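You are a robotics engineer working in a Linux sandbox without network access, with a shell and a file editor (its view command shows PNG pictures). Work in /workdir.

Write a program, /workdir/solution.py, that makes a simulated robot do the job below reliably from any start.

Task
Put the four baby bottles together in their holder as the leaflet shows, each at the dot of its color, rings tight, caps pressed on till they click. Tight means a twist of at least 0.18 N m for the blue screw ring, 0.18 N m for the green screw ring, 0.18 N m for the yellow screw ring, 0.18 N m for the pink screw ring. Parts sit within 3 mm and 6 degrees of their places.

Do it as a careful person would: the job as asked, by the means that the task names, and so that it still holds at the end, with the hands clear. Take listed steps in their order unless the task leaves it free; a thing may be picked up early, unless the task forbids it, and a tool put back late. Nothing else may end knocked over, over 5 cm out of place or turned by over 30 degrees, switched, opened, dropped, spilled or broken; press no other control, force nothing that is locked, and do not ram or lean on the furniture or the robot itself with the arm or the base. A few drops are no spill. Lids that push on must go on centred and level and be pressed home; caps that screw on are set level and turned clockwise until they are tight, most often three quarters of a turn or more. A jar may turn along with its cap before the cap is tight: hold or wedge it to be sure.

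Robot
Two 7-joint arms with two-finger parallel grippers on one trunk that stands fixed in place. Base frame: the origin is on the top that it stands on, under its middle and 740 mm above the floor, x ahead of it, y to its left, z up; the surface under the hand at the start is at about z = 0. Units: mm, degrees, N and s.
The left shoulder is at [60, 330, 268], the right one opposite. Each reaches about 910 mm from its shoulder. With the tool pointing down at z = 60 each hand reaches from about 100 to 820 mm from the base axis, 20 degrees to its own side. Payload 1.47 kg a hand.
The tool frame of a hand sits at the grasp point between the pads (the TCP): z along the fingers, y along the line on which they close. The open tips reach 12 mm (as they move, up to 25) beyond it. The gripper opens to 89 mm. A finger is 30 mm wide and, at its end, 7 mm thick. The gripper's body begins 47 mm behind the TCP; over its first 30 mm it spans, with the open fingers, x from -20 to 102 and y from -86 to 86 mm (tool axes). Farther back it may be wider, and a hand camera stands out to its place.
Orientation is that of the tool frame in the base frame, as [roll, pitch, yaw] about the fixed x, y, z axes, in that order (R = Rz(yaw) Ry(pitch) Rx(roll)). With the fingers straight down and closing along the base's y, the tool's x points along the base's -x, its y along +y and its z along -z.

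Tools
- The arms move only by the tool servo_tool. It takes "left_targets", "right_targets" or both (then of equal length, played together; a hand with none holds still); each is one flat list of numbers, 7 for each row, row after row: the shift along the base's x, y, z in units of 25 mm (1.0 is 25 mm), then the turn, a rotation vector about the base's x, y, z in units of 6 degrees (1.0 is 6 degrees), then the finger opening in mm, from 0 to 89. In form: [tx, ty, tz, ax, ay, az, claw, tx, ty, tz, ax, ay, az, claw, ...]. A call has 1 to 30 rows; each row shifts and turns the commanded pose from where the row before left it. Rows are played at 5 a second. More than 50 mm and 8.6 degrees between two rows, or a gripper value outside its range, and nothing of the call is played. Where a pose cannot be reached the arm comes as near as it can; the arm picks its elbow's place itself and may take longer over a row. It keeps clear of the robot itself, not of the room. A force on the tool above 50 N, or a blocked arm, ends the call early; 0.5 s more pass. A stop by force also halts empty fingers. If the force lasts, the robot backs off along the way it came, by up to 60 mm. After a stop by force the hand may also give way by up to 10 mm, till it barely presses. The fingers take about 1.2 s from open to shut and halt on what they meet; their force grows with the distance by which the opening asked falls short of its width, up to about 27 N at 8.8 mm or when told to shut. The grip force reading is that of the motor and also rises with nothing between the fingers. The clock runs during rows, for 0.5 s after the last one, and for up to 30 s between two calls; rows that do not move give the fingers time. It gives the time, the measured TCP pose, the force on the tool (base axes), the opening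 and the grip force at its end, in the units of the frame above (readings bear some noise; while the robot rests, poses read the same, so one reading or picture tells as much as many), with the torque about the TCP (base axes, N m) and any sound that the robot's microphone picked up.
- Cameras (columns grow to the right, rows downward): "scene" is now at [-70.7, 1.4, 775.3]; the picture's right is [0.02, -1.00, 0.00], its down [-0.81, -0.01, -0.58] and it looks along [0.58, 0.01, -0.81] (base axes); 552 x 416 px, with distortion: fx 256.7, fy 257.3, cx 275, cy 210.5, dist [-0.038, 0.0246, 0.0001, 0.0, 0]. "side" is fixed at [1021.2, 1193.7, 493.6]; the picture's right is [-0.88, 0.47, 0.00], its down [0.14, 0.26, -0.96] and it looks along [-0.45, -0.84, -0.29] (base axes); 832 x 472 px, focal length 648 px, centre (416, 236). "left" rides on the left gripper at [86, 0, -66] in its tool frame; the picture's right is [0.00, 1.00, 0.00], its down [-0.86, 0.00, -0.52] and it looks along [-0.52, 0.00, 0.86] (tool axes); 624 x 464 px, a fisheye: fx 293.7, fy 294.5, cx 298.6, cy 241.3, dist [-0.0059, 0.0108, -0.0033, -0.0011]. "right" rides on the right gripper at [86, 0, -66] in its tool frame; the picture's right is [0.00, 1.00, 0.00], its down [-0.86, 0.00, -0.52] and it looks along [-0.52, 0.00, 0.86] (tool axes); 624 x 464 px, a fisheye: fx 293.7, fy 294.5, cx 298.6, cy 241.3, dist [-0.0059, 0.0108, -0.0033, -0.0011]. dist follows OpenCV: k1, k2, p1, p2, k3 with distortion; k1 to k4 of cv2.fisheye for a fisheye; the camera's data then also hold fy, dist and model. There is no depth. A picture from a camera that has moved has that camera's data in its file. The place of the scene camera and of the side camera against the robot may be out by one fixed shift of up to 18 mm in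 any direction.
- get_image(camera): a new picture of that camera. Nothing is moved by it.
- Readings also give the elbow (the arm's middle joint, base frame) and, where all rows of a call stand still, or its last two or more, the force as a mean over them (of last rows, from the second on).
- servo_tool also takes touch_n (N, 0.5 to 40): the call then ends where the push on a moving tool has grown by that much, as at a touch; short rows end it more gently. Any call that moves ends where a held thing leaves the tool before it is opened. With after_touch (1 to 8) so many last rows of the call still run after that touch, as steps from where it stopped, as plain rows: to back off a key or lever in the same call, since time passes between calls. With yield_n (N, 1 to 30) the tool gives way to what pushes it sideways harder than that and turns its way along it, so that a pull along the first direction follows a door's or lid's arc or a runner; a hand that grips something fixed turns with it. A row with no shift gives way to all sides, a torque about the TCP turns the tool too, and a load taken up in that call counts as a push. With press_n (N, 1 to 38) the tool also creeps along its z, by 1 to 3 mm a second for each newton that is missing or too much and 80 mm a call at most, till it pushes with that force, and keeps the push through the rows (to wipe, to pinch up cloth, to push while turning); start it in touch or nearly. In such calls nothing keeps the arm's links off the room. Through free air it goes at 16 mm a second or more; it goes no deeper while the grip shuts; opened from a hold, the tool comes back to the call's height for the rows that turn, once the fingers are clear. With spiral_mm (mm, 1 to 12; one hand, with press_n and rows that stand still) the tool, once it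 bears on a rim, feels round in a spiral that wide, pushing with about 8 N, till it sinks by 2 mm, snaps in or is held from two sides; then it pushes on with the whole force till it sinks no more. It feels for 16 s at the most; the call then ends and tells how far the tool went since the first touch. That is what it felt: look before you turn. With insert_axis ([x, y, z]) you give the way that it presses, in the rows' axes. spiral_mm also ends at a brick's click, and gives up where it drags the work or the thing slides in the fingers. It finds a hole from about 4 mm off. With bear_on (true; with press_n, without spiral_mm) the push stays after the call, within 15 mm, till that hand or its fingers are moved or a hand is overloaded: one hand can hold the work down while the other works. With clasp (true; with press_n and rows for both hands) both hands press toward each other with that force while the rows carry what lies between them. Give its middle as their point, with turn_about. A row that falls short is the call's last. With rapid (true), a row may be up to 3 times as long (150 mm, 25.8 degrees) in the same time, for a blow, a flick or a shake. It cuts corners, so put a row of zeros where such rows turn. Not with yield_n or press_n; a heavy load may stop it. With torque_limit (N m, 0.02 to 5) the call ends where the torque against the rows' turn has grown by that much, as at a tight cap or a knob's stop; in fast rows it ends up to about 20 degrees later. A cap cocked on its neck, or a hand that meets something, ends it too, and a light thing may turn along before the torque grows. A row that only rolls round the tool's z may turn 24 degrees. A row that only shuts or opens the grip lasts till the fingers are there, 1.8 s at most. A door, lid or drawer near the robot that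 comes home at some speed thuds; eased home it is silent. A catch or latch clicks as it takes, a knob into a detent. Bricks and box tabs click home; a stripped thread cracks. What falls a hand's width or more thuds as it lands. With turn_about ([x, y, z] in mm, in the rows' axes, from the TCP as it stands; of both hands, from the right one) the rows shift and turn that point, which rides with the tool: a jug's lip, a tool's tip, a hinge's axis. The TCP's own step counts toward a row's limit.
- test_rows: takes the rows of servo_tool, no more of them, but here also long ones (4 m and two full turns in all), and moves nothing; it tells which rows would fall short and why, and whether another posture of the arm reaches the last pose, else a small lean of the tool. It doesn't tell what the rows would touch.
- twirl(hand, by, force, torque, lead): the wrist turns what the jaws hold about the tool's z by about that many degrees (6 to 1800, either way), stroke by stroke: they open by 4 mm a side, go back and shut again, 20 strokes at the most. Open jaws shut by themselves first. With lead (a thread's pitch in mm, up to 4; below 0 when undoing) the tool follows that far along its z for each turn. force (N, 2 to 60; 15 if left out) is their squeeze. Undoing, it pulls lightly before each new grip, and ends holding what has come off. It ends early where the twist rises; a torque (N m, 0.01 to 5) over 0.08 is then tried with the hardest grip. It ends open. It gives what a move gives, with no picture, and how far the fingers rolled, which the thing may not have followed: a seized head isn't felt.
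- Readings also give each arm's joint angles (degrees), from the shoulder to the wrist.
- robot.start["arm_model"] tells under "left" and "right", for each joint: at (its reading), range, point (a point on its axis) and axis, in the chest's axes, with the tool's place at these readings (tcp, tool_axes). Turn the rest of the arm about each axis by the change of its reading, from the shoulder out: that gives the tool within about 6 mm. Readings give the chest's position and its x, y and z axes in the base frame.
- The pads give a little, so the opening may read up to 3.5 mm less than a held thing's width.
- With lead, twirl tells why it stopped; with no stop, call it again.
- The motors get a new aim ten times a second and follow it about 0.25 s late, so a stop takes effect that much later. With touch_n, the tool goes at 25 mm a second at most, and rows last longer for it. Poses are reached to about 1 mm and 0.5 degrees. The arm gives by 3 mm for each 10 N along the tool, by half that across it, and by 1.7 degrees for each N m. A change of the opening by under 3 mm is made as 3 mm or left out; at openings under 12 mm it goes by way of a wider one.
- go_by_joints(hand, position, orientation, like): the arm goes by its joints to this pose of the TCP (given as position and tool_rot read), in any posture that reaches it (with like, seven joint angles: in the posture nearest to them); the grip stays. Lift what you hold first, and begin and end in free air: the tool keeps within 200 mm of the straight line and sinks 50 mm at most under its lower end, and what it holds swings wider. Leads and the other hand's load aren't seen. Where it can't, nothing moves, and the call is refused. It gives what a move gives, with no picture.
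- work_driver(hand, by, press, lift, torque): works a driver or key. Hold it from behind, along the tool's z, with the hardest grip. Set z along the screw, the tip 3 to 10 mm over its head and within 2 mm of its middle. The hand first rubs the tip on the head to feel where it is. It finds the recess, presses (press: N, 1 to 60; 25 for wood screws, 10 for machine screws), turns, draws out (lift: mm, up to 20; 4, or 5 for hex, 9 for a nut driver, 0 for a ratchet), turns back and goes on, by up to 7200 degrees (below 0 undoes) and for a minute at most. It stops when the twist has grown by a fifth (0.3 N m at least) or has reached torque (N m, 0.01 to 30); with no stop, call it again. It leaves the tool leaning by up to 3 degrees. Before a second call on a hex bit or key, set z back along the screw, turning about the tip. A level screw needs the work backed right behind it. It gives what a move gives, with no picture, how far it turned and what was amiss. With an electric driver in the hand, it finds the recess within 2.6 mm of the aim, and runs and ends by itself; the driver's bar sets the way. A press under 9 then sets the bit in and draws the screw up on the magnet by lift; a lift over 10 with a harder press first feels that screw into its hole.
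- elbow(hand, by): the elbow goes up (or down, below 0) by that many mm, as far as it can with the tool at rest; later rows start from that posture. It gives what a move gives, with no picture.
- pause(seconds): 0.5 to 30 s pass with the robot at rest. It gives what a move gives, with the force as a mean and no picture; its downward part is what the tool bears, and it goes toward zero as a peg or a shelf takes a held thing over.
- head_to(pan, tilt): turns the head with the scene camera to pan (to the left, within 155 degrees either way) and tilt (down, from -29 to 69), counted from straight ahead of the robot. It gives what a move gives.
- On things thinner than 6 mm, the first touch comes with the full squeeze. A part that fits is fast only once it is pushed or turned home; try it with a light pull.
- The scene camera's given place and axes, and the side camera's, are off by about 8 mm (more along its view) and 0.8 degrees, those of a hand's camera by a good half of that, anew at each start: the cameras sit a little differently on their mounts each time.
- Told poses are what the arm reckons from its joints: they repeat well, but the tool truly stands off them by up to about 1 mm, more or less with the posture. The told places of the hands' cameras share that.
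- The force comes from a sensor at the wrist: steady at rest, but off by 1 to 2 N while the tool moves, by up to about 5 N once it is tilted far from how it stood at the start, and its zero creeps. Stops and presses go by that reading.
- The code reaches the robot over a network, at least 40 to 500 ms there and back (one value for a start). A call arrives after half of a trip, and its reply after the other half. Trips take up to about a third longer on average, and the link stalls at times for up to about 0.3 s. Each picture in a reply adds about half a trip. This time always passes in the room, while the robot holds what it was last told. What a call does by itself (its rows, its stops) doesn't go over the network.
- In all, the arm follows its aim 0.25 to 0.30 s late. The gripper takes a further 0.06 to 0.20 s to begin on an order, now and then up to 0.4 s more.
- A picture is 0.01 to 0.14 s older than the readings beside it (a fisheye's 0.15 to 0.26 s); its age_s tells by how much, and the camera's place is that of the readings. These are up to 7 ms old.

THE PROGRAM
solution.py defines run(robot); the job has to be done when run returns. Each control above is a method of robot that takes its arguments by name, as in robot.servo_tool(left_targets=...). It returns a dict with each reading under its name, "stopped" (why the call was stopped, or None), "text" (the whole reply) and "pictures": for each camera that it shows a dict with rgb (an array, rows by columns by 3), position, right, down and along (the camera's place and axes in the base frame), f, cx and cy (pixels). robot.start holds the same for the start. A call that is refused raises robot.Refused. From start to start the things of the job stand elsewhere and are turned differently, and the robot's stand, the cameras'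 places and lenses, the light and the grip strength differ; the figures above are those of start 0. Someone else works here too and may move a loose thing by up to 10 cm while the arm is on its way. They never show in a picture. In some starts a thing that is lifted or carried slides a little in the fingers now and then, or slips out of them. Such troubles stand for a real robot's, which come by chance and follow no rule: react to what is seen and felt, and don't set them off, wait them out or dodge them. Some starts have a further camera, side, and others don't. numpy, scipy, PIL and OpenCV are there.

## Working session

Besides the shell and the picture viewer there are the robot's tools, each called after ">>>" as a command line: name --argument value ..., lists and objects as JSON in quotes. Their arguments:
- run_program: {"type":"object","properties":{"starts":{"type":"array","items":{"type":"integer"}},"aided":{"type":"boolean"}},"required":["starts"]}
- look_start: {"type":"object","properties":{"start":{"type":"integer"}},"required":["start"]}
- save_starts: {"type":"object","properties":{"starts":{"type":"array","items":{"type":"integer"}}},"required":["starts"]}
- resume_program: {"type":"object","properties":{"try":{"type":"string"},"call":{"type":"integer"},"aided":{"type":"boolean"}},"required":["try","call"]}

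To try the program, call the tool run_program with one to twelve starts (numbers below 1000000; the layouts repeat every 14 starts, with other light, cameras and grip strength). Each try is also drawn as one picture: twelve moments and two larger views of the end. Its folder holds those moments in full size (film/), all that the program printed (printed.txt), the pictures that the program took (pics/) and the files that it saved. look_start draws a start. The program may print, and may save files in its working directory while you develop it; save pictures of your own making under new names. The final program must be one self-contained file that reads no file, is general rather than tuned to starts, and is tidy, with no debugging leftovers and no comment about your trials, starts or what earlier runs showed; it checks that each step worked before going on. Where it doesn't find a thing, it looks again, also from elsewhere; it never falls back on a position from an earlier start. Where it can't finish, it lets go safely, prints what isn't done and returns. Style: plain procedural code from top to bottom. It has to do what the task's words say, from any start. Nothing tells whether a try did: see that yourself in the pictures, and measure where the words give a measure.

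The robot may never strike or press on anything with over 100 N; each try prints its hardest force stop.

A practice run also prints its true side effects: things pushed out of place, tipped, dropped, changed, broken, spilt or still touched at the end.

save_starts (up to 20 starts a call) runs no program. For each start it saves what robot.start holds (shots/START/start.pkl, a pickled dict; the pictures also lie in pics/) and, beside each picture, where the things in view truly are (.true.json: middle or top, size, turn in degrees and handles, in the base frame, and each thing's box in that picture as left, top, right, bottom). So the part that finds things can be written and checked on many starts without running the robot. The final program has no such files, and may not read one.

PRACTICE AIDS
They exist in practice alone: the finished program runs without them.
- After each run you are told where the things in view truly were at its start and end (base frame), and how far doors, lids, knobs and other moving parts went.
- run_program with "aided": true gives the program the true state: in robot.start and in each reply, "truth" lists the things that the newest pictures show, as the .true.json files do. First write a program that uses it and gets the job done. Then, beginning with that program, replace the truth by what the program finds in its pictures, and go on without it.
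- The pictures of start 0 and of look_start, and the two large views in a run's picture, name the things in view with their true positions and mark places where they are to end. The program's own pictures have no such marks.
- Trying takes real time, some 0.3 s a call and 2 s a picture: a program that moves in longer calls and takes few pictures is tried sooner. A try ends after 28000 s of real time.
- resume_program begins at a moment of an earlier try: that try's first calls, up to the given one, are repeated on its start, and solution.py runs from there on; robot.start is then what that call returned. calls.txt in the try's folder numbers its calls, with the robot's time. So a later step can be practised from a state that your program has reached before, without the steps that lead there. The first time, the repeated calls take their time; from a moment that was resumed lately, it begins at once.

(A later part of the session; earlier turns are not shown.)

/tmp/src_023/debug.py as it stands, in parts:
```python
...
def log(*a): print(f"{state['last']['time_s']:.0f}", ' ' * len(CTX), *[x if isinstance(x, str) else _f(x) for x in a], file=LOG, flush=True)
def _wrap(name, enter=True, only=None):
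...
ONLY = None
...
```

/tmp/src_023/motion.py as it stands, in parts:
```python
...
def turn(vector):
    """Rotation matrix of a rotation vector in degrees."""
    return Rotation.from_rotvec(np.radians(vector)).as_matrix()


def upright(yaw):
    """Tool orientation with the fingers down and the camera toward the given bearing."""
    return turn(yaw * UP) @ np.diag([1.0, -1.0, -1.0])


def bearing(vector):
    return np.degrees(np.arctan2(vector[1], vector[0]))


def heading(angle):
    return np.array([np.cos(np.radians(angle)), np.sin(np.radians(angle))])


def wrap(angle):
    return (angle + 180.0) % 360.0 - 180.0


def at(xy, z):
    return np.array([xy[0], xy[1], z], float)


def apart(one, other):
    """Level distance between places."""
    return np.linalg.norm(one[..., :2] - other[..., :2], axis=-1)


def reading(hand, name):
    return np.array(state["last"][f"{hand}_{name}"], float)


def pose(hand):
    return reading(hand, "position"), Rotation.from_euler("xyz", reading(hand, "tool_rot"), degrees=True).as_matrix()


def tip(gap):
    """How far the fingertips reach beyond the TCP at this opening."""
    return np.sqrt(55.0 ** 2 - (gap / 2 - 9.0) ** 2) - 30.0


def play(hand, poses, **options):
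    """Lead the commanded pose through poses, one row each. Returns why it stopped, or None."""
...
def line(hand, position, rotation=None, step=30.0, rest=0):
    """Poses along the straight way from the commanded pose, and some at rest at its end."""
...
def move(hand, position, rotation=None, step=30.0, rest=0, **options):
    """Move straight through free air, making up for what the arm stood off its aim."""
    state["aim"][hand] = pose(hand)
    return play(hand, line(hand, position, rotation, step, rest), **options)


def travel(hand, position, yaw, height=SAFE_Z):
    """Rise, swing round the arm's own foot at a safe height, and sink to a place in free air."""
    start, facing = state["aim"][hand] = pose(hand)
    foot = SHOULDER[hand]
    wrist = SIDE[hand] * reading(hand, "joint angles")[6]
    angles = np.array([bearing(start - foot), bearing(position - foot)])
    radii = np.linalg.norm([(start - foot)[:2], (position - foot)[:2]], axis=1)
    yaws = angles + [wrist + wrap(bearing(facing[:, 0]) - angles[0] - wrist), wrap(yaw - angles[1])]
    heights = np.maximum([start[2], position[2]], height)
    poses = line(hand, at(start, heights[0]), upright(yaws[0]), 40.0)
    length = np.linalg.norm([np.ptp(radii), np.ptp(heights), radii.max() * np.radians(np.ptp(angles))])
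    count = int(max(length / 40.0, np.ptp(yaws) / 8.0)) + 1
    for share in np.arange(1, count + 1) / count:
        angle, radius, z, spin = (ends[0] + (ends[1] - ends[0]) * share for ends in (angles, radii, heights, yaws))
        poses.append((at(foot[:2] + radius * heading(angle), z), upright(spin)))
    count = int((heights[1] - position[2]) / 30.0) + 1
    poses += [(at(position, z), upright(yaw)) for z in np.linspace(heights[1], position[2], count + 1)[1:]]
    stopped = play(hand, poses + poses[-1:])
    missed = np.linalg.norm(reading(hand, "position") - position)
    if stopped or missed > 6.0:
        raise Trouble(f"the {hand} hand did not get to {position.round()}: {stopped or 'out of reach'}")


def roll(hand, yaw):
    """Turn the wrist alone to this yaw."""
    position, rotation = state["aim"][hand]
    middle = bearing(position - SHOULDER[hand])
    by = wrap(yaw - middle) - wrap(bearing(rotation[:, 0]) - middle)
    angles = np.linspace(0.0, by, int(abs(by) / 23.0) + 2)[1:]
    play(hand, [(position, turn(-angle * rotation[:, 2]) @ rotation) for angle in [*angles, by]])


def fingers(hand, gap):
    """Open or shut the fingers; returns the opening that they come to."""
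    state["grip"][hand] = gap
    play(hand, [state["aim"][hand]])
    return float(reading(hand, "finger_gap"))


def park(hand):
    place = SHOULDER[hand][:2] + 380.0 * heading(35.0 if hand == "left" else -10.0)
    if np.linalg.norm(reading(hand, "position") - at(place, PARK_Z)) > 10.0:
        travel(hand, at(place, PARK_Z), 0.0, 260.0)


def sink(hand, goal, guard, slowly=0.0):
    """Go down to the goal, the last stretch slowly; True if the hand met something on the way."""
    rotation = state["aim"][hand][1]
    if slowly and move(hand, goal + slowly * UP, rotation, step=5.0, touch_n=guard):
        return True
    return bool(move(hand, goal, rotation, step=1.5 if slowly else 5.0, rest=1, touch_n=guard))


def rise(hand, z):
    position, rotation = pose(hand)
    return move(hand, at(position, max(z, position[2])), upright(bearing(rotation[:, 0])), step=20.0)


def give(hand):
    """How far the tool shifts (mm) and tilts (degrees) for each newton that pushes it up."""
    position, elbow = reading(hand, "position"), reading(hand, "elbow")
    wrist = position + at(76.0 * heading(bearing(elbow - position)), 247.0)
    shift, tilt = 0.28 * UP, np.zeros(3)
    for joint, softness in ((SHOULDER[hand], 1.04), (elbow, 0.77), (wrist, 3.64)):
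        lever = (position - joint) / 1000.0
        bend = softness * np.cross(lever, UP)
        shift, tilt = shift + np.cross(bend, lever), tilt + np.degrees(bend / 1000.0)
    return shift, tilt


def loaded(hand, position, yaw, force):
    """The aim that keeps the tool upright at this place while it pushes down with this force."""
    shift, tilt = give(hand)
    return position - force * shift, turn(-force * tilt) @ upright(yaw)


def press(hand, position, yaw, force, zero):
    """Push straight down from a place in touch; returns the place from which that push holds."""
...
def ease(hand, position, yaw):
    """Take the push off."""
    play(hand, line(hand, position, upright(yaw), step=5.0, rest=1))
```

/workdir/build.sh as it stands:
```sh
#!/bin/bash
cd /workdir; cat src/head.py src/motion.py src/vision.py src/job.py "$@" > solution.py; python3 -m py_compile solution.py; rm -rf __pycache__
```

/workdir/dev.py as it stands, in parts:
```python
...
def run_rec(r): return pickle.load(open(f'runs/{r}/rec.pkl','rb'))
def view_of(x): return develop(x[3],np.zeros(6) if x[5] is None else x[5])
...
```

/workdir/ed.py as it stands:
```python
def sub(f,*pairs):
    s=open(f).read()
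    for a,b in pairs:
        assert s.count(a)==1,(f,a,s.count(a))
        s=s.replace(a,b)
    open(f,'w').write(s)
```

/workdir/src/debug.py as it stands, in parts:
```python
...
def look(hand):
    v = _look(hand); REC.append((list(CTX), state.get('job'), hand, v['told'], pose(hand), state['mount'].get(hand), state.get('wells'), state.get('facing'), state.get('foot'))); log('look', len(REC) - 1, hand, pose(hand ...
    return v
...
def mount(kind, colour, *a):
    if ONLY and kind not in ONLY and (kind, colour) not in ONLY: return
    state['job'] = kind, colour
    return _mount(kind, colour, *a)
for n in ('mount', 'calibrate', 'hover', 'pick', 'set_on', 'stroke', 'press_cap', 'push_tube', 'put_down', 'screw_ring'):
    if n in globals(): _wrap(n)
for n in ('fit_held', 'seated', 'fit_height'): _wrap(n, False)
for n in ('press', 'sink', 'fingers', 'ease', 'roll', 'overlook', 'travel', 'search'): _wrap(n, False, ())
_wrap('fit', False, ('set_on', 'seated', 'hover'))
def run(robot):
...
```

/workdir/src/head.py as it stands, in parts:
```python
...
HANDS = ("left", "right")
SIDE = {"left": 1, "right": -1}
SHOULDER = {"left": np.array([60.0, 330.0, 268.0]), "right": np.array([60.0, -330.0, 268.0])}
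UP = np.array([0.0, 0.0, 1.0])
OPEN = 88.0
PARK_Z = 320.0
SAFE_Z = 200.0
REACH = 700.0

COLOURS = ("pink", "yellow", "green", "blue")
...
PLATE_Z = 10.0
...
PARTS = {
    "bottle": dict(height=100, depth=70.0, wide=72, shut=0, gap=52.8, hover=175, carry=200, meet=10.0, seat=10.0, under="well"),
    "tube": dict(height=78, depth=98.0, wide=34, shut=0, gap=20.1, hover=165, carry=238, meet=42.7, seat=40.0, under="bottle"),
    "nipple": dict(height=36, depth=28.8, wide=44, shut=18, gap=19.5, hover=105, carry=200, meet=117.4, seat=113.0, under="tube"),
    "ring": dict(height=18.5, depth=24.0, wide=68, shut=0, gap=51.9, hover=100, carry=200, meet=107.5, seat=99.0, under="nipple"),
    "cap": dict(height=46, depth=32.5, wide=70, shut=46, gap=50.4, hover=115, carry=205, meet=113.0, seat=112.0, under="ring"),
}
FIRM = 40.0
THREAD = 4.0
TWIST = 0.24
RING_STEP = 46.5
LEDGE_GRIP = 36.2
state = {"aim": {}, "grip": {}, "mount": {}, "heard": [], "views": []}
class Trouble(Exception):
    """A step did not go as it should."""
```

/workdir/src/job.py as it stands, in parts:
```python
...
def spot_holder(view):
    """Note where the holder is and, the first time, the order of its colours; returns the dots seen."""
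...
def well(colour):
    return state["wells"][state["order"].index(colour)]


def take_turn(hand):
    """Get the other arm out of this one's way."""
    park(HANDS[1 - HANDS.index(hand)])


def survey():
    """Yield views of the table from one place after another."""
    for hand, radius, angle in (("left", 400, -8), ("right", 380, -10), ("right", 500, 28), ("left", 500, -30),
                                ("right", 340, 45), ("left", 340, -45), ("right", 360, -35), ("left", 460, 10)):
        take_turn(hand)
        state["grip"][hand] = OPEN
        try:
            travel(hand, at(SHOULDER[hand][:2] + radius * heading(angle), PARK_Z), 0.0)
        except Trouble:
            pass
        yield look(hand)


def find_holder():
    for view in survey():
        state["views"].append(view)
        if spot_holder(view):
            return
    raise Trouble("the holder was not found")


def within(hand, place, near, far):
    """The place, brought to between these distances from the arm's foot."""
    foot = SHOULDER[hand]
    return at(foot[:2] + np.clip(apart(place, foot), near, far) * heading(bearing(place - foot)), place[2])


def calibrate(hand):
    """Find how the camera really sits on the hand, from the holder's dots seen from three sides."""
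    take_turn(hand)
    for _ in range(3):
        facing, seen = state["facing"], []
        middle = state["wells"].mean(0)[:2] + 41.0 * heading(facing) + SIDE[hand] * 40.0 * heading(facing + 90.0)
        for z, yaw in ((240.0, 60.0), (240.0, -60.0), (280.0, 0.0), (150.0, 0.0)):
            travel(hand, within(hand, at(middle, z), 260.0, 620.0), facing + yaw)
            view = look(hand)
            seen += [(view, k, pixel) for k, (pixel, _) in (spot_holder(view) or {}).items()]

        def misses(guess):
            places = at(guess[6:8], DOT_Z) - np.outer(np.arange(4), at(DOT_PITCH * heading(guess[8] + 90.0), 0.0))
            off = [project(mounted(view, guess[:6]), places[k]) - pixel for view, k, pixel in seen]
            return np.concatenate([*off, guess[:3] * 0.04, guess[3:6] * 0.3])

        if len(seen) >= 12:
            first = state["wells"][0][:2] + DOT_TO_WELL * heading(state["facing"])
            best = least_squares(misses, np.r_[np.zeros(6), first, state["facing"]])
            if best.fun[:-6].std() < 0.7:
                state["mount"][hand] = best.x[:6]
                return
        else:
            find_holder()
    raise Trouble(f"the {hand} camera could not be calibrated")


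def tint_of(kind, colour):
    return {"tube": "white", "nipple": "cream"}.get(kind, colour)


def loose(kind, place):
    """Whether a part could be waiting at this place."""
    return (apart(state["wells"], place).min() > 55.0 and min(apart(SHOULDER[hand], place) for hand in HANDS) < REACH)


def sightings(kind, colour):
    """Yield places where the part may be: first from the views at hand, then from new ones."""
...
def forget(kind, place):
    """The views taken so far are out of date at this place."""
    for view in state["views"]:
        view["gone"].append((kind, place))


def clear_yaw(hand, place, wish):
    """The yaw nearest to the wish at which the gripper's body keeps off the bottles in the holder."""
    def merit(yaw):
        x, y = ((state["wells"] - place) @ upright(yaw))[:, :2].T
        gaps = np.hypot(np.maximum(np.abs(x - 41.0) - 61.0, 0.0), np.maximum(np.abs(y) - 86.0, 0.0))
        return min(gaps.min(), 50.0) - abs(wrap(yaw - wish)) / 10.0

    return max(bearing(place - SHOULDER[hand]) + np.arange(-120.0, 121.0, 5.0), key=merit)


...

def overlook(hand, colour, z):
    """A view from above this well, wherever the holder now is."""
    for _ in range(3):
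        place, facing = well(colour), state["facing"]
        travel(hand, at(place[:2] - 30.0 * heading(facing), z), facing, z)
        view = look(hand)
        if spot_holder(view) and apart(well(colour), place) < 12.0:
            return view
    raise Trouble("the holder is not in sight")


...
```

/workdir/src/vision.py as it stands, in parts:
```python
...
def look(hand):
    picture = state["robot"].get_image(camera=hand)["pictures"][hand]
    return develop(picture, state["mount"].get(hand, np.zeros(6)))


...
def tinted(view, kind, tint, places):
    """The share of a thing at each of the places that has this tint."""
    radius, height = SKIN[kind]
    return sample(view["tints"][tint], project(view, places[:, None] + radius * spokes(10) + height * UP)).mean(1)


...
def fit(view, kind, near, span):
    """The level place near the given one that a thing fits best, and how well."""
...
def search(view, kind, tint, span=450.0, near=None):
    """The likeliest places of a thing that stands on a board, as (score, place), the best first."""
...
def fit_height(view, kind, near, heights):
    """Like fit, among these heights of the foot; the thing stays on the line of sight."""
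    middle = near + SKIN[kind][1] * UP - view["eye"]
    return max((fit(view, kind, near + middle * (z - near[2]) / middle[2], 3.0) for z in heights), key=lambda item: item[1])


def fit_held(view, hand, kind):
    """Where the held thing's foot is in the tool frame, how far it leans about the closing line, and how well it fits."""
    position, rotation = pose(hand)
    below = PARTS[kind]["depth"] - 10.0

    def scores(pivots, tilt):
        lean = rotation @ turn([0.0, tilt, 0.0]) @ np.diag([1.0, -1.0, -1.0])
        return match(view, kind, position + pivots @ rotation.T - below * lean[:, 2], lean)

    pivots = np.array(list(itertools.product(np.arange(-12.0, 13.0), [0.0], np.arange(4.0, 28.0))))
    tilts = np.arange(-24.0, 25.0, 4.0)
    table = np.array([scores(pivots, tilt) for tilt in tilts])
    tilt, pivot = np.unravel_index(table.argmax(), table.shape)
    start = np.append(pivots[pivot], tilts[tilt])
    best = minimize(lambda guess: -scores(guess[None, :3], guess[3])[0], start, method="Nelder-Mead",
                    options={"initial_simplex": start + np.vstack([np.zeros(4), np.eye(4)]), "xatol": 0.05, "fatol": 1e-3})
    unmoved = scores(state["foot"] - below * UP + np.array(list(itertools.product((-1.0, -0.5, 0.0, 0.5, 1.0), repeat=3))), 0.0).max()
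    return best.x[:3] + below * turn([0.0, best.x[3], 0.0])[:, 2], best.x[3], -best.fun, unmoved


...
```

```bash
cd /workdir && cat > t9.py <<'E'
from dev import *
import collections
res=collections.defaultdict(list)
for r in ('024_start102','024_start104','024_start99'):
    rec=run_rec(r); prev=None
    for i,x in enumerate(rec):
        if x[0] and x[0][-1]=='overlook' and 'set_on' not in x[0]:
            kind,c=x[1]; v=view_of(x); w=x[6][COLOURS.index(c)]
            res[kind,'present'].append(fit(v,kind,at(w,PARTS[kind]['seat']),3.)[1])
            ks=list(PARTS); k=ks.index(kind)
            if k<4:
                n=ks[k+1]; res[n,'absent'].append(max(fit(v,n,at(w,PARTS[n][z]),3.)[1] for z in('seat','meet')))
            if k==0 and c!='pink': res['bottle','absent'].append(fit(v,'bottle',at(x[6][COLOURS.index(c)-1],10),3.)[1])
for k in sorted(res): print(k,np.sort(res[k]))
E
python3 t9.py
```

```text
('bottle', 'absent') [0.14 0.17 0.22 0.25 0.26 0.31 0.32 0.32 0.39]
('bottle', 'present') [1.03 1.09 1.17 1.19 1.24 1.25 1.27 1.27 1.3  1.34 1.35 1.4 ]
('cap', 'absent') [0.43 0.45 0.46 0.47 0.52 0.56 0.59 0.69 0.69 0.7  0.74]
('cap', 'present') [1.13 1.14 1.19 1.22 1.22 1.25 1.27 1.27 1.28 1.29 1.3  1.39]
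('nipple', 'absent') [0.82 1.01 1.03 1.03 1.03 1.05 1.05 1.05 1.1  1.17 1.17 1.24]
('nipple', 'present') [1.11 1.17 1.21 1.26 1.28 1.44 1.5  1.53 1.55 1.65 1.65 1.7 ]
('ring', 'absent') [0.39 0.39 0.43 0.44 0.44 0.46 0.49 0.5  0.52 0.54 0.54 0.57]
('ring', 'present') [1.01 1.02 1.03 1.06 1.07 1.07 1.14 1.2  1.24 1.27 1.31]
('tube', 'absent') [0.5  0.57 0.59 0.6  0.61 0.62 0.63 0.63 0.68 0.7  0.7  0.76]
('tube', 'present') [1.34 1.44 1.47 1.48 1.49 1.53 1.53 1.54 1.69 1.69 1.7  1.71]
```

```bash
cd /workdir && cat > t9.py <<'E'
from dev import *
import collections
res=collections.defaultdict(list)
for r in ('024_start102','024_start104','024_start99'):
    rec=run_rec(r); prev=None
    for i,x in enumerate(rec):
        if x[0] and x[0][-1]=='overlook' and 'set_on' not in x[0]:
            kind,c=x[1]; v=view_of(x); w=x[6][COLOURS.index(c)]
            ks=['well']+list(PARTS); k=ks.index(kind)
            sc=[fit(v,n,at(w,PARTS[n]['seat'] if n in PARTS else 10),3.)[1] for n in ks]
            res[kind].append(sc+[tinted(v,'nipple','cream',at(w,113)[None])[0]])
for k in res: a=np.array(res[k]); print(k,'min',a.min(0),'max',a.max(0), 'margin', (a[:,ks.index(k)]-np.delete(a[:,:6],ks.index(k),1).max(1)).min().round(2))
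E
python3 t9.py
```

```text
bottle min [0.73 1.03 0.5  0.6  0.24 0.16 0.  ] max [0.89 1.4  0.76 0.78 0.5  0.43 1.  ] margin 0.21
tube min [0.41 0.74 1.34 0.82 0.37 0.07 0.  ] max [0.62 1.08 1.71 1.24 0.56 0.37 0.  ] margin 0.41
nipple min [0.4  0.62 0.53 1.11 0.37 0.13 0.85] max [0.58 1.1  0.99 1.7  0.54 0.45 1.  ] margin 0.36
ring min [0.36 0.44 0.43 0.83 1.01 0.43 0.91] max [0.6  0.76 0.67 1.12 1.31 0.74 1.  ] margin -0.01
cap min [0.42 0.19 0.2  0.15 0.35 1.13 0.  ] max [0.61 0.57 0.52 0.71 0.75 1.39 0.75] margin 0.44
```

```bash
cd /workdir && python3 - <<'E'
from ed import sub
s=open('src/motion.py').read()
a=s.index('def travel('); b=s.index('def roll(')
s=s[:a]+'''def around(hand, radius, angle, z):
    """A place by its distance and bearing from the arm's foot."""
    return at(SHOULDER[hand][:2] + radius * heading(angle), z)


def within(hand, place, near=NEAREST, far=REACH):
    """The place, brought to between these distances from the arm's foot."""
    return around(hand, np.clip(apart(place, SHOULDER[hand]), near, far), bearing(place - SHOULDER[hand]), place[2])


def reaches(hand, place):
    return NEAREST - 12.0 < apart(place, SHOULDER[hand]) < REACH and apart(place, SHOULDER[OTHER[hand]]) > 135.0


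def cramped(hand, place):
    """Close to its own foot the arm has to work with the wrist flipped outward."""
    return apart(place, SHOULDER[hand]) < CRAMPED


def flipped(hand):
    return reading(hand, "joint angles")[5] < 0.0


def yaw_range(hand, place):
    """The least and the greatest yaw that suit the wrist at this place."""
    middle = bearing(place - SHOULDER[hand])
    if not cramped(hand, place):
        return middle - 80.0, middle + 80.0
    widest = np.clip((apart(place, SHOULDER[hand]) - 92.0) * 1.33, 30.0, 130.0)
    return tuple(sorted(middle + SIDE[hand] * np.array([20.0, widest])))


def swing(hand, position, yaw, height):
    """Rise, swing round the arm's own foot at a safe height, and sink to a place in free air."""
    start, facing = state["aim"][hand] = pose(hand)
    foot = SHOULDER[hand]
    wrist = 0.0 if flipped(hand) else SIDE[hand] * reading(hand, "joint angles")[6]
    angles = np.array([bearing(start - foot), bearing(position - foot)])
    radii = np.array([apart(start, foot), apart(position, foot)])
    yaws = angles + [wrist + wrap(bearing(facing[:, 0]) - angles[0] - wrist), wrap(yaw - angles[1])]
    heights = np.maximum([start[2], position[2]], height)
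    poses = line(hand, at(start, heights[0]), upright(yaws[0]), 40.0)
    length = np.linalg.norm([np.ptp(radii), np.ptp(heights), radii.max() * np.radians(np.ptp(angles))])
    count = int(max(length / 40.0, np.ptp(yaws) / 8.0)) + 1
    for share in np.arange(1, count + 1) / count:
        angle, radius, z, spin = (ends[0] + (ends[1] - ends[0]) * share for ends in (angles, radii, heights, yaws))
        poses.append((around(hand, radius, angle, z), upright(spin)))
    count = int((heights[1] - position[2]) / 30.0) + 1
    poses += [(at(position, z), upright(yaw)) for z in np.linspace(heights[1], position[2], count + 1)[1:]]
    stopped = play(hand, poses + poses[-1:])
    if stopped or np.linalg.norm(reading(hand, "position") - position) > 6.0:
        raise Trouble(f"the {hand} hand did not get to {position.round()}: {stopped or 'out of reach'}")


def flip(hand, angle, height):
    """Change over between the usual posture and the one with the wrist flipped, in free air at this bearing."""
    side, before = SIDE[hand], flipped(hand)
    position, yaw = around(hand, 280.0, angle, 280.0), angle + side * 50.0
    swing(hand, position, yaw, height)
    like = np.array([0.0, -40, 0, 143, 0, 77, 50] if before else [-60.0, -15, 49, 118, -168, -72, -146])
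    like[0] -= side * angle
    try:
        state["last"] = state["robot"].go_by_joints(hand=hand, position=position.tolist(), orientation=[180.0, 0.0, float(yaw)],
                                                    like=like.tolist())
    except state["robot"].Refused:
        pass
    state["aim"][hand] = pose(hand)
    if flipped(hand) == before:
        raise Trouble(f"the {hand} wrist did not flip")


def travel(hand, position, yaw, height=SAFE_Z, work=None):
    """Bring the hand to a position, in the posture for the place where it is to work."""
    if flipped(hand) != cramped(hand, position if work is None else work):
        flip(hand, bearing((reading(hand, "position") if flipped(hand) else position) - SHOULDER[hand]), height)
    swing(hand, within(hand, position), yaw, height)


'''+s[b:]
open('src/motion.py','w').write(s)
sub('src/motion.py',
('''    place = SHOULDER[hand][:2] + 380.0 * heading(35.0 if hand == "left" else -10.0)
    if np.linalg.norm(reading(hand, "position") - at(place, PARK_Z)) > 10.0:
        travel(hand, at(place, PARK_Z), 0.0, 260.0)
''','''    place = around(hand, 380.0, 35.0 if hand == "left" else -20.0, PARK_Z)
    if np.linalg.norm(reading(hand, "position") - place) > 10.0:
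        travel(hand, place, 0.0, 260.0)
'''),
('at(76.0 * heading(bearing(elbow - position)), 247.0)','at((-76.0 if flipped(hand) else 76.0) * heading(bearing(elbow - position)), 247.0)'))
sub('src/head.py',
('SIDE = {"left": 1, "right": -1}\n','SIDE = {"left": 1, "right": -1}\nOTHER = {"left": "right", "right": "left"}\n'),
('REACH = 700.0\n','''# Distances from an arm's foot: the least and the most at which it works, below which its wrist has to be flipped,
# and up to which it can push firmly.
NEAREST = 130.0
REACH = 700.0
CRAMPED = 240.0
STRONG = 625.0
'''),
('hover=175, carry=200,','hover=175, carry=200, lead=30,'),('carry=238,','carry=238, lead=76,'),('hover=105, carry=200,','hover=105, carry=200, lead=10,'),('hover=100, carry=200,','hover=100, carry=200, lead=44,'),('carry=205,','carry=205, lead=40,'))
s=open('src/job.py').read()
a=s.index('def take_turn('); b=s.index('def survey(')
s=s[:a]+s[b:]
a=s.index('def within('); b=s.index('def calibrate(')
s=s[:a]+s[b:]
s=s.replace('take_turn(hand)','park(OTHER[hand])').replace('at(SHOULDER[hand][:2] + radius * heading(angle), PARK_Z)','around(hand, radius, angle, PARK_Z)')
a=s.index('def clear_yaw(')
s=s[:a]+'''def clear_yaw(hand, place, wish, low):
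    """The yaw nearest to the wish that suits the wrist and, for a low grip, keeps the gripper off the bottles."""
    def merit(yaw):
        x, y = ((state["wells"] - place) @ upright(yaw))[:, :2].T
        gaps = np.hypot(np.maximum(np.abs(x - 41.0) - 61.0, 0.0), np.maximum(np.abs(y) - 86.0, 0.0))
        return low * min(gaps.min(), 50.0) - abs(wrap(yaw - wish)) / 10.0

    least, most = yaw_range(hand, place)
    more = 0.0 if cramped(hand, place) else 40.0
    return max(np.arange(least - more, most + more, 2.0), key=merit)


def close_look(hand, kind, place, yaw):
    """Look at the part from just above it; returns its foot, or None."""
    part = PARTS[kind]
    above = within(hand, place + (part["height"] + tip(part["wide"]) + 12.0) * UP)
    move(hand, above, upright(yaw), step=10.0, rest=1, touch_n=6.0)
    place, score = fit(look(hand), kind, place, 3.0)
    return place if score > 0.6 else None


def hover(hand, kind, colour, place, wish):
    """Look for the part near the place, and go just above it; returns its foot, or None."""
    part, tint = PARTS[kind], tint_of(kind, colour)
    state["grip"][hand] = part["wide"]
    for _ in range(4):
        yaw = clear_yaw(hand, place, wish, part["depth"] < 60)
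        travel(hand, at(place[:2] - 20.0 * heading(yaw), part["hover"]), yaw, work=place)
        view = look(hand)
        spot_holder(view)
        hits = [(score if tint in COLOURS else min(score, 0.8) - apart(spot, place) / 1000.0, spot)
                for score, spot in search(view, kind, tint, 130.0, place) if score > 0.55 and loose(kind, spot)]
        if not hits:
            return None
        spot = max(hits, key=lambda hit: hit[0])[1]
        spot = fit_height(view, kind, spot, [spot[2]] if kind == "tube" else [0.0, PLATE_Z])[0]
        if apart(spot, place) < 15.0:
            foot = close_look(hand, kind, spot, yaw)
            if foot is not None:
                return foot
        if not reaches(hand, spot):
            state["views"].append(view)
            return None
        place = spot
    return None


def overlook(hand, colour, z=SAFE_Z):
    """A view from above this well, wherever the holder now is, and the yaw for work there."""
    park(OTHER[hand])
    for _ in range(3):
        place = well(colour)
        least, most = yaw_range(hand, place)
        yaw = np.clip(state["facing"], least + 5.0, most - 5.0)
        travel(hand, at(place[:2] - 30.0 * heading(yaw), z), yaw, z, place)
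        view = look(hand)
        if not spot_holder(view):
            if holding():
                travel(hand, within(hand, at(place[:2] - 30.0 * heading(yaw), PARK_Z), 260.0, 620.0), yaw)
                spot_holder(look(hand))
            else:
                find_holder()
        elif apart(well(colour), place) < 12.0:
            return view, yaw
    raise Trouble("the holder is not in sight")


def on_top(view, kind, colour, level="seat"):
    """Where this kind of part shows as the topmost one in the well, or None."""
    if kind == "well":
        place, score = fit(view, kind, at(well(colour), PLATE_Z), 3.0)
        return place if score > 0.7 else None
    under = PARTS[kind]["under"]
    place, score = fit(view, kind, at(well(colour), PARTS[kind][level]), 3.0)
    rival = fit(view, under, at(well(colour), PARTS[under]["seat"] if under in PARTS else PLATE_Z), 3.0)[1]
    return place if score > max(0.7, rival - 0.2) else None


# ---------------------------------------------------------------- handling the parts

def holding():
    """Whether the fingers still hold what they took."""
    if not state["held"]:
        return False
    hand, kind = state["held"]["hand"], state["held"]["kind"]
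    return reading(hand, "grasp_force") > 1.0 and reading(hand, "finger_gap") > PARTS[kind]["gap"] - 4.0


def pick(hand, kind, place):
    part = PARTS[kind]
    goal = within(hand, place + part["depth"] * UP)
    if kind == "tube":
        sink(hand, goal - 3.0 * UP, 3.0, 7.0)
        felt = reading(hand, "position")[2]
        move(hand, at(goal, felt + 0.8))
        blocked = abs(felt - goal[2]) > 2.5
    else:
        blocked = sink(hand, goal, 6.0)
    if blocked:
        raise Trouble(f"the fingers did not get round the {kind}")
    if abs(fingers(hand, part["shut"]) - part["gap"]) > 3.0:
        fingers(hand, part["wide"])
        raise Trouble(f"the fingers did not close on the {kind}")
    position, rotation = pose(hand)
    state["held"] = {"hand": hand, "kind": kind, "origin": place, "yaw": bearing(rotation[:, 0]),
                     "foot": (place - position) @ rotation * [1.0, 0.0, 1.0]}
    rise(hand, part["carry"])
    if not holding():
        raise Trouble(f"the {kind} slipped out")
    forget(kind, place)


def let_go():
    hand, part = state["held"]["hand"], PARTS[state["held"]["kind"]]
    fingers(hand, min(part["wide"], part["gap"] + 14.0))
    state["held"] = None
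    rise(hand, SAFE_Z)


def put_back():
    """Set the held part down where it was taken from."""
    held = state["held"]
    hand, part = held["hand"], PARTS[held["kind"]]
    goal = held["origin"] - upright(held["yaw"]) @ held["foot"]
    travel(hand, at(goal, part["carry"]), held["yaw"], work=held["origin"])
    sink(hand, goal - 3.0 * UP, 3.0, 10.0)
    let_go()
    state["views"].append(look(hand))


def withdraw():
    """After trouble, get the hands up and clear, with what they still hold."""
    if not holding():
        state["held"] = None
    for hand in HANDS:
        state["aim"][hand] = pose(hand)
        if state["held"] and state["held"]["hand"] == hand:
            rise(hand, PARTS[state["held"]["kind"]]["carry"])
        elif reading(hand, "position")[2] < SAFE_Z - 10.0:
            if reading(hand, "grasp_force") > 1.0 and reading(hand, "finger_gap") > 5.0:
                fingers(hand, min(reading(hand, "finger_gap") + 12.0, OPEN))
            rise(hand, SAFE_Z)


def fetch(kind, colour, wish):
    """Find the part and take it up, if possible with a hand that also reaches its well."""
    for place in itertools.islice(sightings(kind, colour), 6):
        hand = min(HANDS, key=lambda h: (not reaches(h, place), not reaches(h, well(colour)), cramped(h, place),
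                                         apart(SHOULDER[h], place)))
        park(OTHER[hand])
        seen = hover(hand, kind, colour, place, wish)
        if seen is not None:
            return pick(hand, kind, seen)
        forget(kind, place)
    raise Trouble(f"the {kind} was not found")


def set_on(colour):
    """Set the held part on what stands in this well, and let go."""
    hand, kind = state["held"]["hand"], state["held"]["kind"]
    part = PARTS[kind]
    view, yaw = overlook(hand, colour, part["carry"])
    target = on_top(view, part["under"], colour)
    if target is None or not holding():
        raise Trouble(f"the {kind} or its place does not show")
    goal = at(target, part["meet"]) - upright(yaw) @ fit_held(view, hand, kind, state["held"]["foot"])
    move(hand, at(goal, reading(hand, "position")[2]), upright(yaw), step=15.0, rest=1)
    move(hand, goal + part["lead"] * UP, upright(yaw), step=15.0, rest=1)
    if kind == "nipple":
        sink(hand, goal, 4.0, 4.0)
    elif kind in ("tube", "cap"):
        sink(hand, goal - 7.0 * UP, 5.0, 11.0)
    elif not sink(hand, goal + 3.0 * UP, 12.0):
        sink(hand, goal - 7.0 * UP, 5.0)
    short = reading(hand, "position")[2] - goal[2]
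    if short > 4.0:
        raise Trouble(f"the {kind} met something {short:.0f} mm over its place")
    let_go()


def hand_over(colour):
    """Pass the held part to the other hand by way of a well that waits for such a part, too."""
    hand, kind = OTHER[state["held"]["hand"]], state["held"]["kind"]
    ways = [other for other in state["order"] if state["next"][other] == kind and all(reaches(h, well(other)) for h in HANDS)]
    if kind == "tube" or not ways:
        put_back()
        raise Trouble(f"no hand gets the {kind} to the {colour} well")
    set_on(ways[0])
    state["grip"][hand] = PARTS[kind]["wide"]
    view, yaw = overlook(hand, ways[0])
    place = on_top(view, kind, ways[0], "seat" if kind == "nipple" else "meet")
    if place is None:
        raise Trouble(f"the {kind} does not show where it was set down")
    move(hand, at(place, SAFE_Z), upright(yaw), step=15.0, rest=1)
    pick(hand, kind, place)


def press_home(hand, kind, axis, yaw):
    """Push a tube or a cap home with the shut fingertips."""
    part = PARTS[kind]
    home = part["seat"] + part["height"] + tip(0.0)
    fingers(hand, 0.0)
    move(hand, at(axis, home + 12.0), upright(yaw), step=15.0, rest=2)
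    zero = reading(hand, "ft_force")[2]
    sink(hand, at(axis, home - 4.0), 4.0, 10.0)
    position = at(axis, reading(hand, "position")[2])
    press(hand, position, yaw, FIRM, zero)
    z = reading(hand, "position")[2]
    ease(hand, position, yaw)
    rise(hand, SAFE_Z)
    if z > home + 1.0 or (kind == "cap" and not any("snap" in sound for sound in state["heard"])):
        raise Trouble(f"the {kind} did not go home")


def regrip(hand, axis, z, yaw):
    """Open, roll back to this yaw and take the ring by its upper step, the fingertips just over its ledge."""
    fingers(hand, 58.0)
    roll(hand, yaw)
    for _ in range(4):
        if move(hand, at(axis, z), upright(yaw), step=5.0, rest=1, touch_n=10.0):
            break
        gap = fingers(hand, 0.0)
        if abs(gap - RING_STEP) < 2.5:
            return z
        fingers(hand, 58.0)
        z += 2.0 if gap > RING_STEP else -3.0
    raise Trouble("the fingers did not close on the ring")


def stroke(hand, position, yaw, end, force, zero):
    """Push the gripped ring down and turn it from one yaw to the other; returns why it stopped and how far it sank."""
    position = press(hand, position, yaw, force, zero)
    before = reading(hand, "position")[2]
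    angles = np.linspace(0.0, end - yaw, int(abs(end - yaw) / 8.0) + 2)[1:]
    path = [loaded(hand, position + THREAD * angle / 360.0 * UP, yaw + angle, force) for angle in angles]
    stopped = play(hand, path, torque_limit=TWIST)
    z = reading(hand, "position")[2]
    if not stopped:
        ease(hand, at(position, z), end)
    return stopped, before - z


def screw_ring(hand, colour, axis):
    """Turn the ring down till it is tight. The push keeps the bottle from turning along."""
    least, most = yaw_range(hand, axis)
    tight = PARTS["ring"]["seat"] + LEDGE_GRIP
    state["grip"][hand] = 58.0
    move(hand, at(axis, SAFE_Z - 20.0), step=15.0, rest=2)
    zero = reading(hand, "ft_force")[2]
    for _ in range(int(1200.0 / (most - least))):
        z = regrip(hand, axis, state["ring"][colour] + LEDGE_GRIP, most)
        last = z - THREAD * (most - least) / 360.0 < tight + 1.5
        stopped, sunk = stroke(hand, at(axis, z), most, least, FIRM if last else 20.0, zero)
        state["ring"][colour] = z - sunk - LEDGE_GRIP
        if stopped and "torque" in stopped and z - sunk < tight + 2.0:
            fingers(hand, 58.0)
            rise(hand, SAFE_Z)
            return
    raise Trouble("the ring did not come tight")


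def fasten(hand, kind, colour):
    """See that the part is on its bottle and make it fast; False if it is not there."""
    if not reaches(hand, well(colour)) or (kind in ("tube", "ring", "cap") and apart(SHOULDER[hand], well(colour)) > STRONG):
        hand = OTHER[hand]
    state["grip"][hand] = max(state["grip"][hand], 58.0)
    view, yaw = overlook(hand, colour)
    axis = on_top(view, kind, colour, "seat" if kind == "nipple" else "meet")
    if axis is not None and kind == "ring":
        screw_ring(hand, colour, axis)
    if axis is not None and kind in ("tube", "cap"):
        press_home(hand, kind, axis, yaw)
    return axis is not None


def mount(kind, colour):
    """Fetch one part, set it on its bottle and make it fast, trying again after trouble; returns what went wrong, or None."""
    state["heard"], hand, placed, wrong = [], None, False, None
    for attempt in range(8):
        try:
            if holding() and attempt % 3 == 0:
                put_back()
            if not placed:
                if not holding():
                    fetch(kind, colour, 40.0 * (attempt // 3))
                if not reaches(state["held"]["hand"], well(colour)):
                    hand_over(colour)
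                hand = state["held"]["hand"]
                set_on(colour)
                state["ring"][colour] = PARTS["ring"]["meet"]
            placed = True
            placed = fasten(hand, kind, colour)
            if placed:
                return None
            wrong = f"the {kind} does not show on its bottle"
        except Trouble as trouble:
            wrong = str(trouble)
            withdraw()
    if holding():
        put_back()
    return wrong


def assemble():
    find_holder()
    for hand in HANDS[::-1]:
        calibrate(hand)
    for kind, following in zip(PARTS, [*PARTS, None][1:]):
        for number in (3, 0, 2, 1):
            colour = state["order"][number]
            if state["next"][colour] == kind:
                wrong = mount(kind, colour)
                if wrong:
                    print(f"{colour} bottle: {wrong}")
                else:
                    state["next"][colour] = following


def run(robot):
    state.update(robot=robot, last=robot.start, held=None, next=dict.fromkeys(COLOURS, "bottle"), ring={})
    for hand in HANDS:
        state["grip"][hand], state["aim"][hand] = OPEN, pose(hand)
    try:
        assemble()
        for hand in HANDS:
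            park(hand)
    except (Trouble, robot.Refused) as trouble:
        print(f"stopped: {trouble}")
    for colour, kind in state["next"].items():
        if kind:
            print(f"not done: the {colour} bottle, from its {kind} on")
'''
open('src/job.py','w').write(s)
sub('src/vision.py',
('''def fit_held(view, hand, kind):
    """Where the held thing's foot is in the tool frame, how far it leans about the closing line, and how well it fits."""''','''def fit_held(view, hand, kind, taken):
    """Where the held thing's foot is in the tool frame: as it was taken, unless the picture shows that it has slid."""'''),
('scores(state["foot"] - below','scores(taken - below'),
('''    return best.x[:3] + below * turn([0.0, best.x[3], 0.0])[:, 2], best.x[3], -best.fun, unmoved
''','''    state["fit"] = best.x[:3] + below * turn([0.0, best.x[3], 0.0])[:, 2], best.x[3], -best.fun, unmoved
    return best.x[:3] + below * turn([0.0, best.x[3], 0.0])[:, 2] if -best.fun > unmoved + 0.25 else taken
'''))
sub('src/debug.py',("state.get('foot'))); log(","(state['held'] or {}).get('foot'))); log("),(", *([state['foot']] if 'set_on' in CTX else []))",")"),
("for n in ('mount', 'calibrate', 'hover', 'pick', 'set_on', 'stroke', 'press_cap', 'push_tube', 'put_down', 'screw_ring'):","for n in ('mount', 'calibrate', 'hover', 'pick', 'set_on', 'stroke', 'press_home', 'put_back', 'screw_ring', 'hand_over', 'fasten', 'flip'):"),
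("for n in ('fit_held', 'seated', 'fit_height'): _wrap(n, False)","""for n in ('fit_height',): _wrap(n, False)
_fit_held = fit_held
def fit_held(*a):
    r = _fit_held(*a); log('held', a[2], a[3], state['fit'], 'SLID' if r is not a[3] else ''); return r
_withdraw = withdraw
def withdraw():
    import sys; log('!trouble', str(sys.exc_info()[1])); _withdraw()"""),
("'overlook', 'travel'","'overlook', 'swing'"),
("('set_on', 'seated', 'hover')","('set_on', 'fasten', 'hover', 'hand_over')"),
("if ONLY and kind not in ONLY and (kind, colour) not in ONLY: return\n","if ONLY and kind not in ONLY and (kind, colour) not in ONLY: return None\n"))
E
./build.sh src/debug.py && python3 -m pyflakes solution.py 2>/dev/null | head
```

```text
(no output)
```

```bash
cd /workdir && python3 - <<'E'
from ed import sub
sub('src/job.py',
('''    park(OTHER[hand])
    for _ in range(3):
        place = well(colour)
''','''    for _ in range(3):
        park(OTHER[hand])
        place = well(colour)
'''),
('''            if not placed:
                if not holding():''','''            if holding() or not placed:
                if not holding():'''),
('''                put_back()
            if holding() or''','''                placed = False
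                put_back()
            if holding() or'''),
('''                hand = state["held"]["hand"]
                set_on(colour)
                state["ring"][colour] = PARTS["ring"]["meet"]
            placed = True
''','''                hand, placed = state["held"]["hand"], True
                state["ring"][colour] = PARTS["ring"]["meet"]
                set_on(colour)
'''))
E
cat > sm.sh <<'E'
#!/bin/bash
# summary of runs: sm.sh PREFIX
for r in runs/$1*; do echo "== $r $(tail -1 $r/log.txt | cut -d' ' -f1)s $(cat $r/printed.txt | tr '\n' ';' | cut -c1-300)"
awk '/>mount/{j=$3" "$4} /!trouble|Trace|Error|SLID|thud|crack|>hand_over|>put_back|blocked|left the tool/{print $1,j,substr($0,index($0,$2))}' $r/log.txt | sed 's/\[-\?1[78][0-9.]*,[-0-9.]*,/[/; s/stopped in row [0-9]* ([a-z]* hand): //' | cut -c1-${2:-150} | head -${3:-14}; done
E
chmod +x sm.sh; ./build.sh src/debug.py
```

```text
(no output)
```

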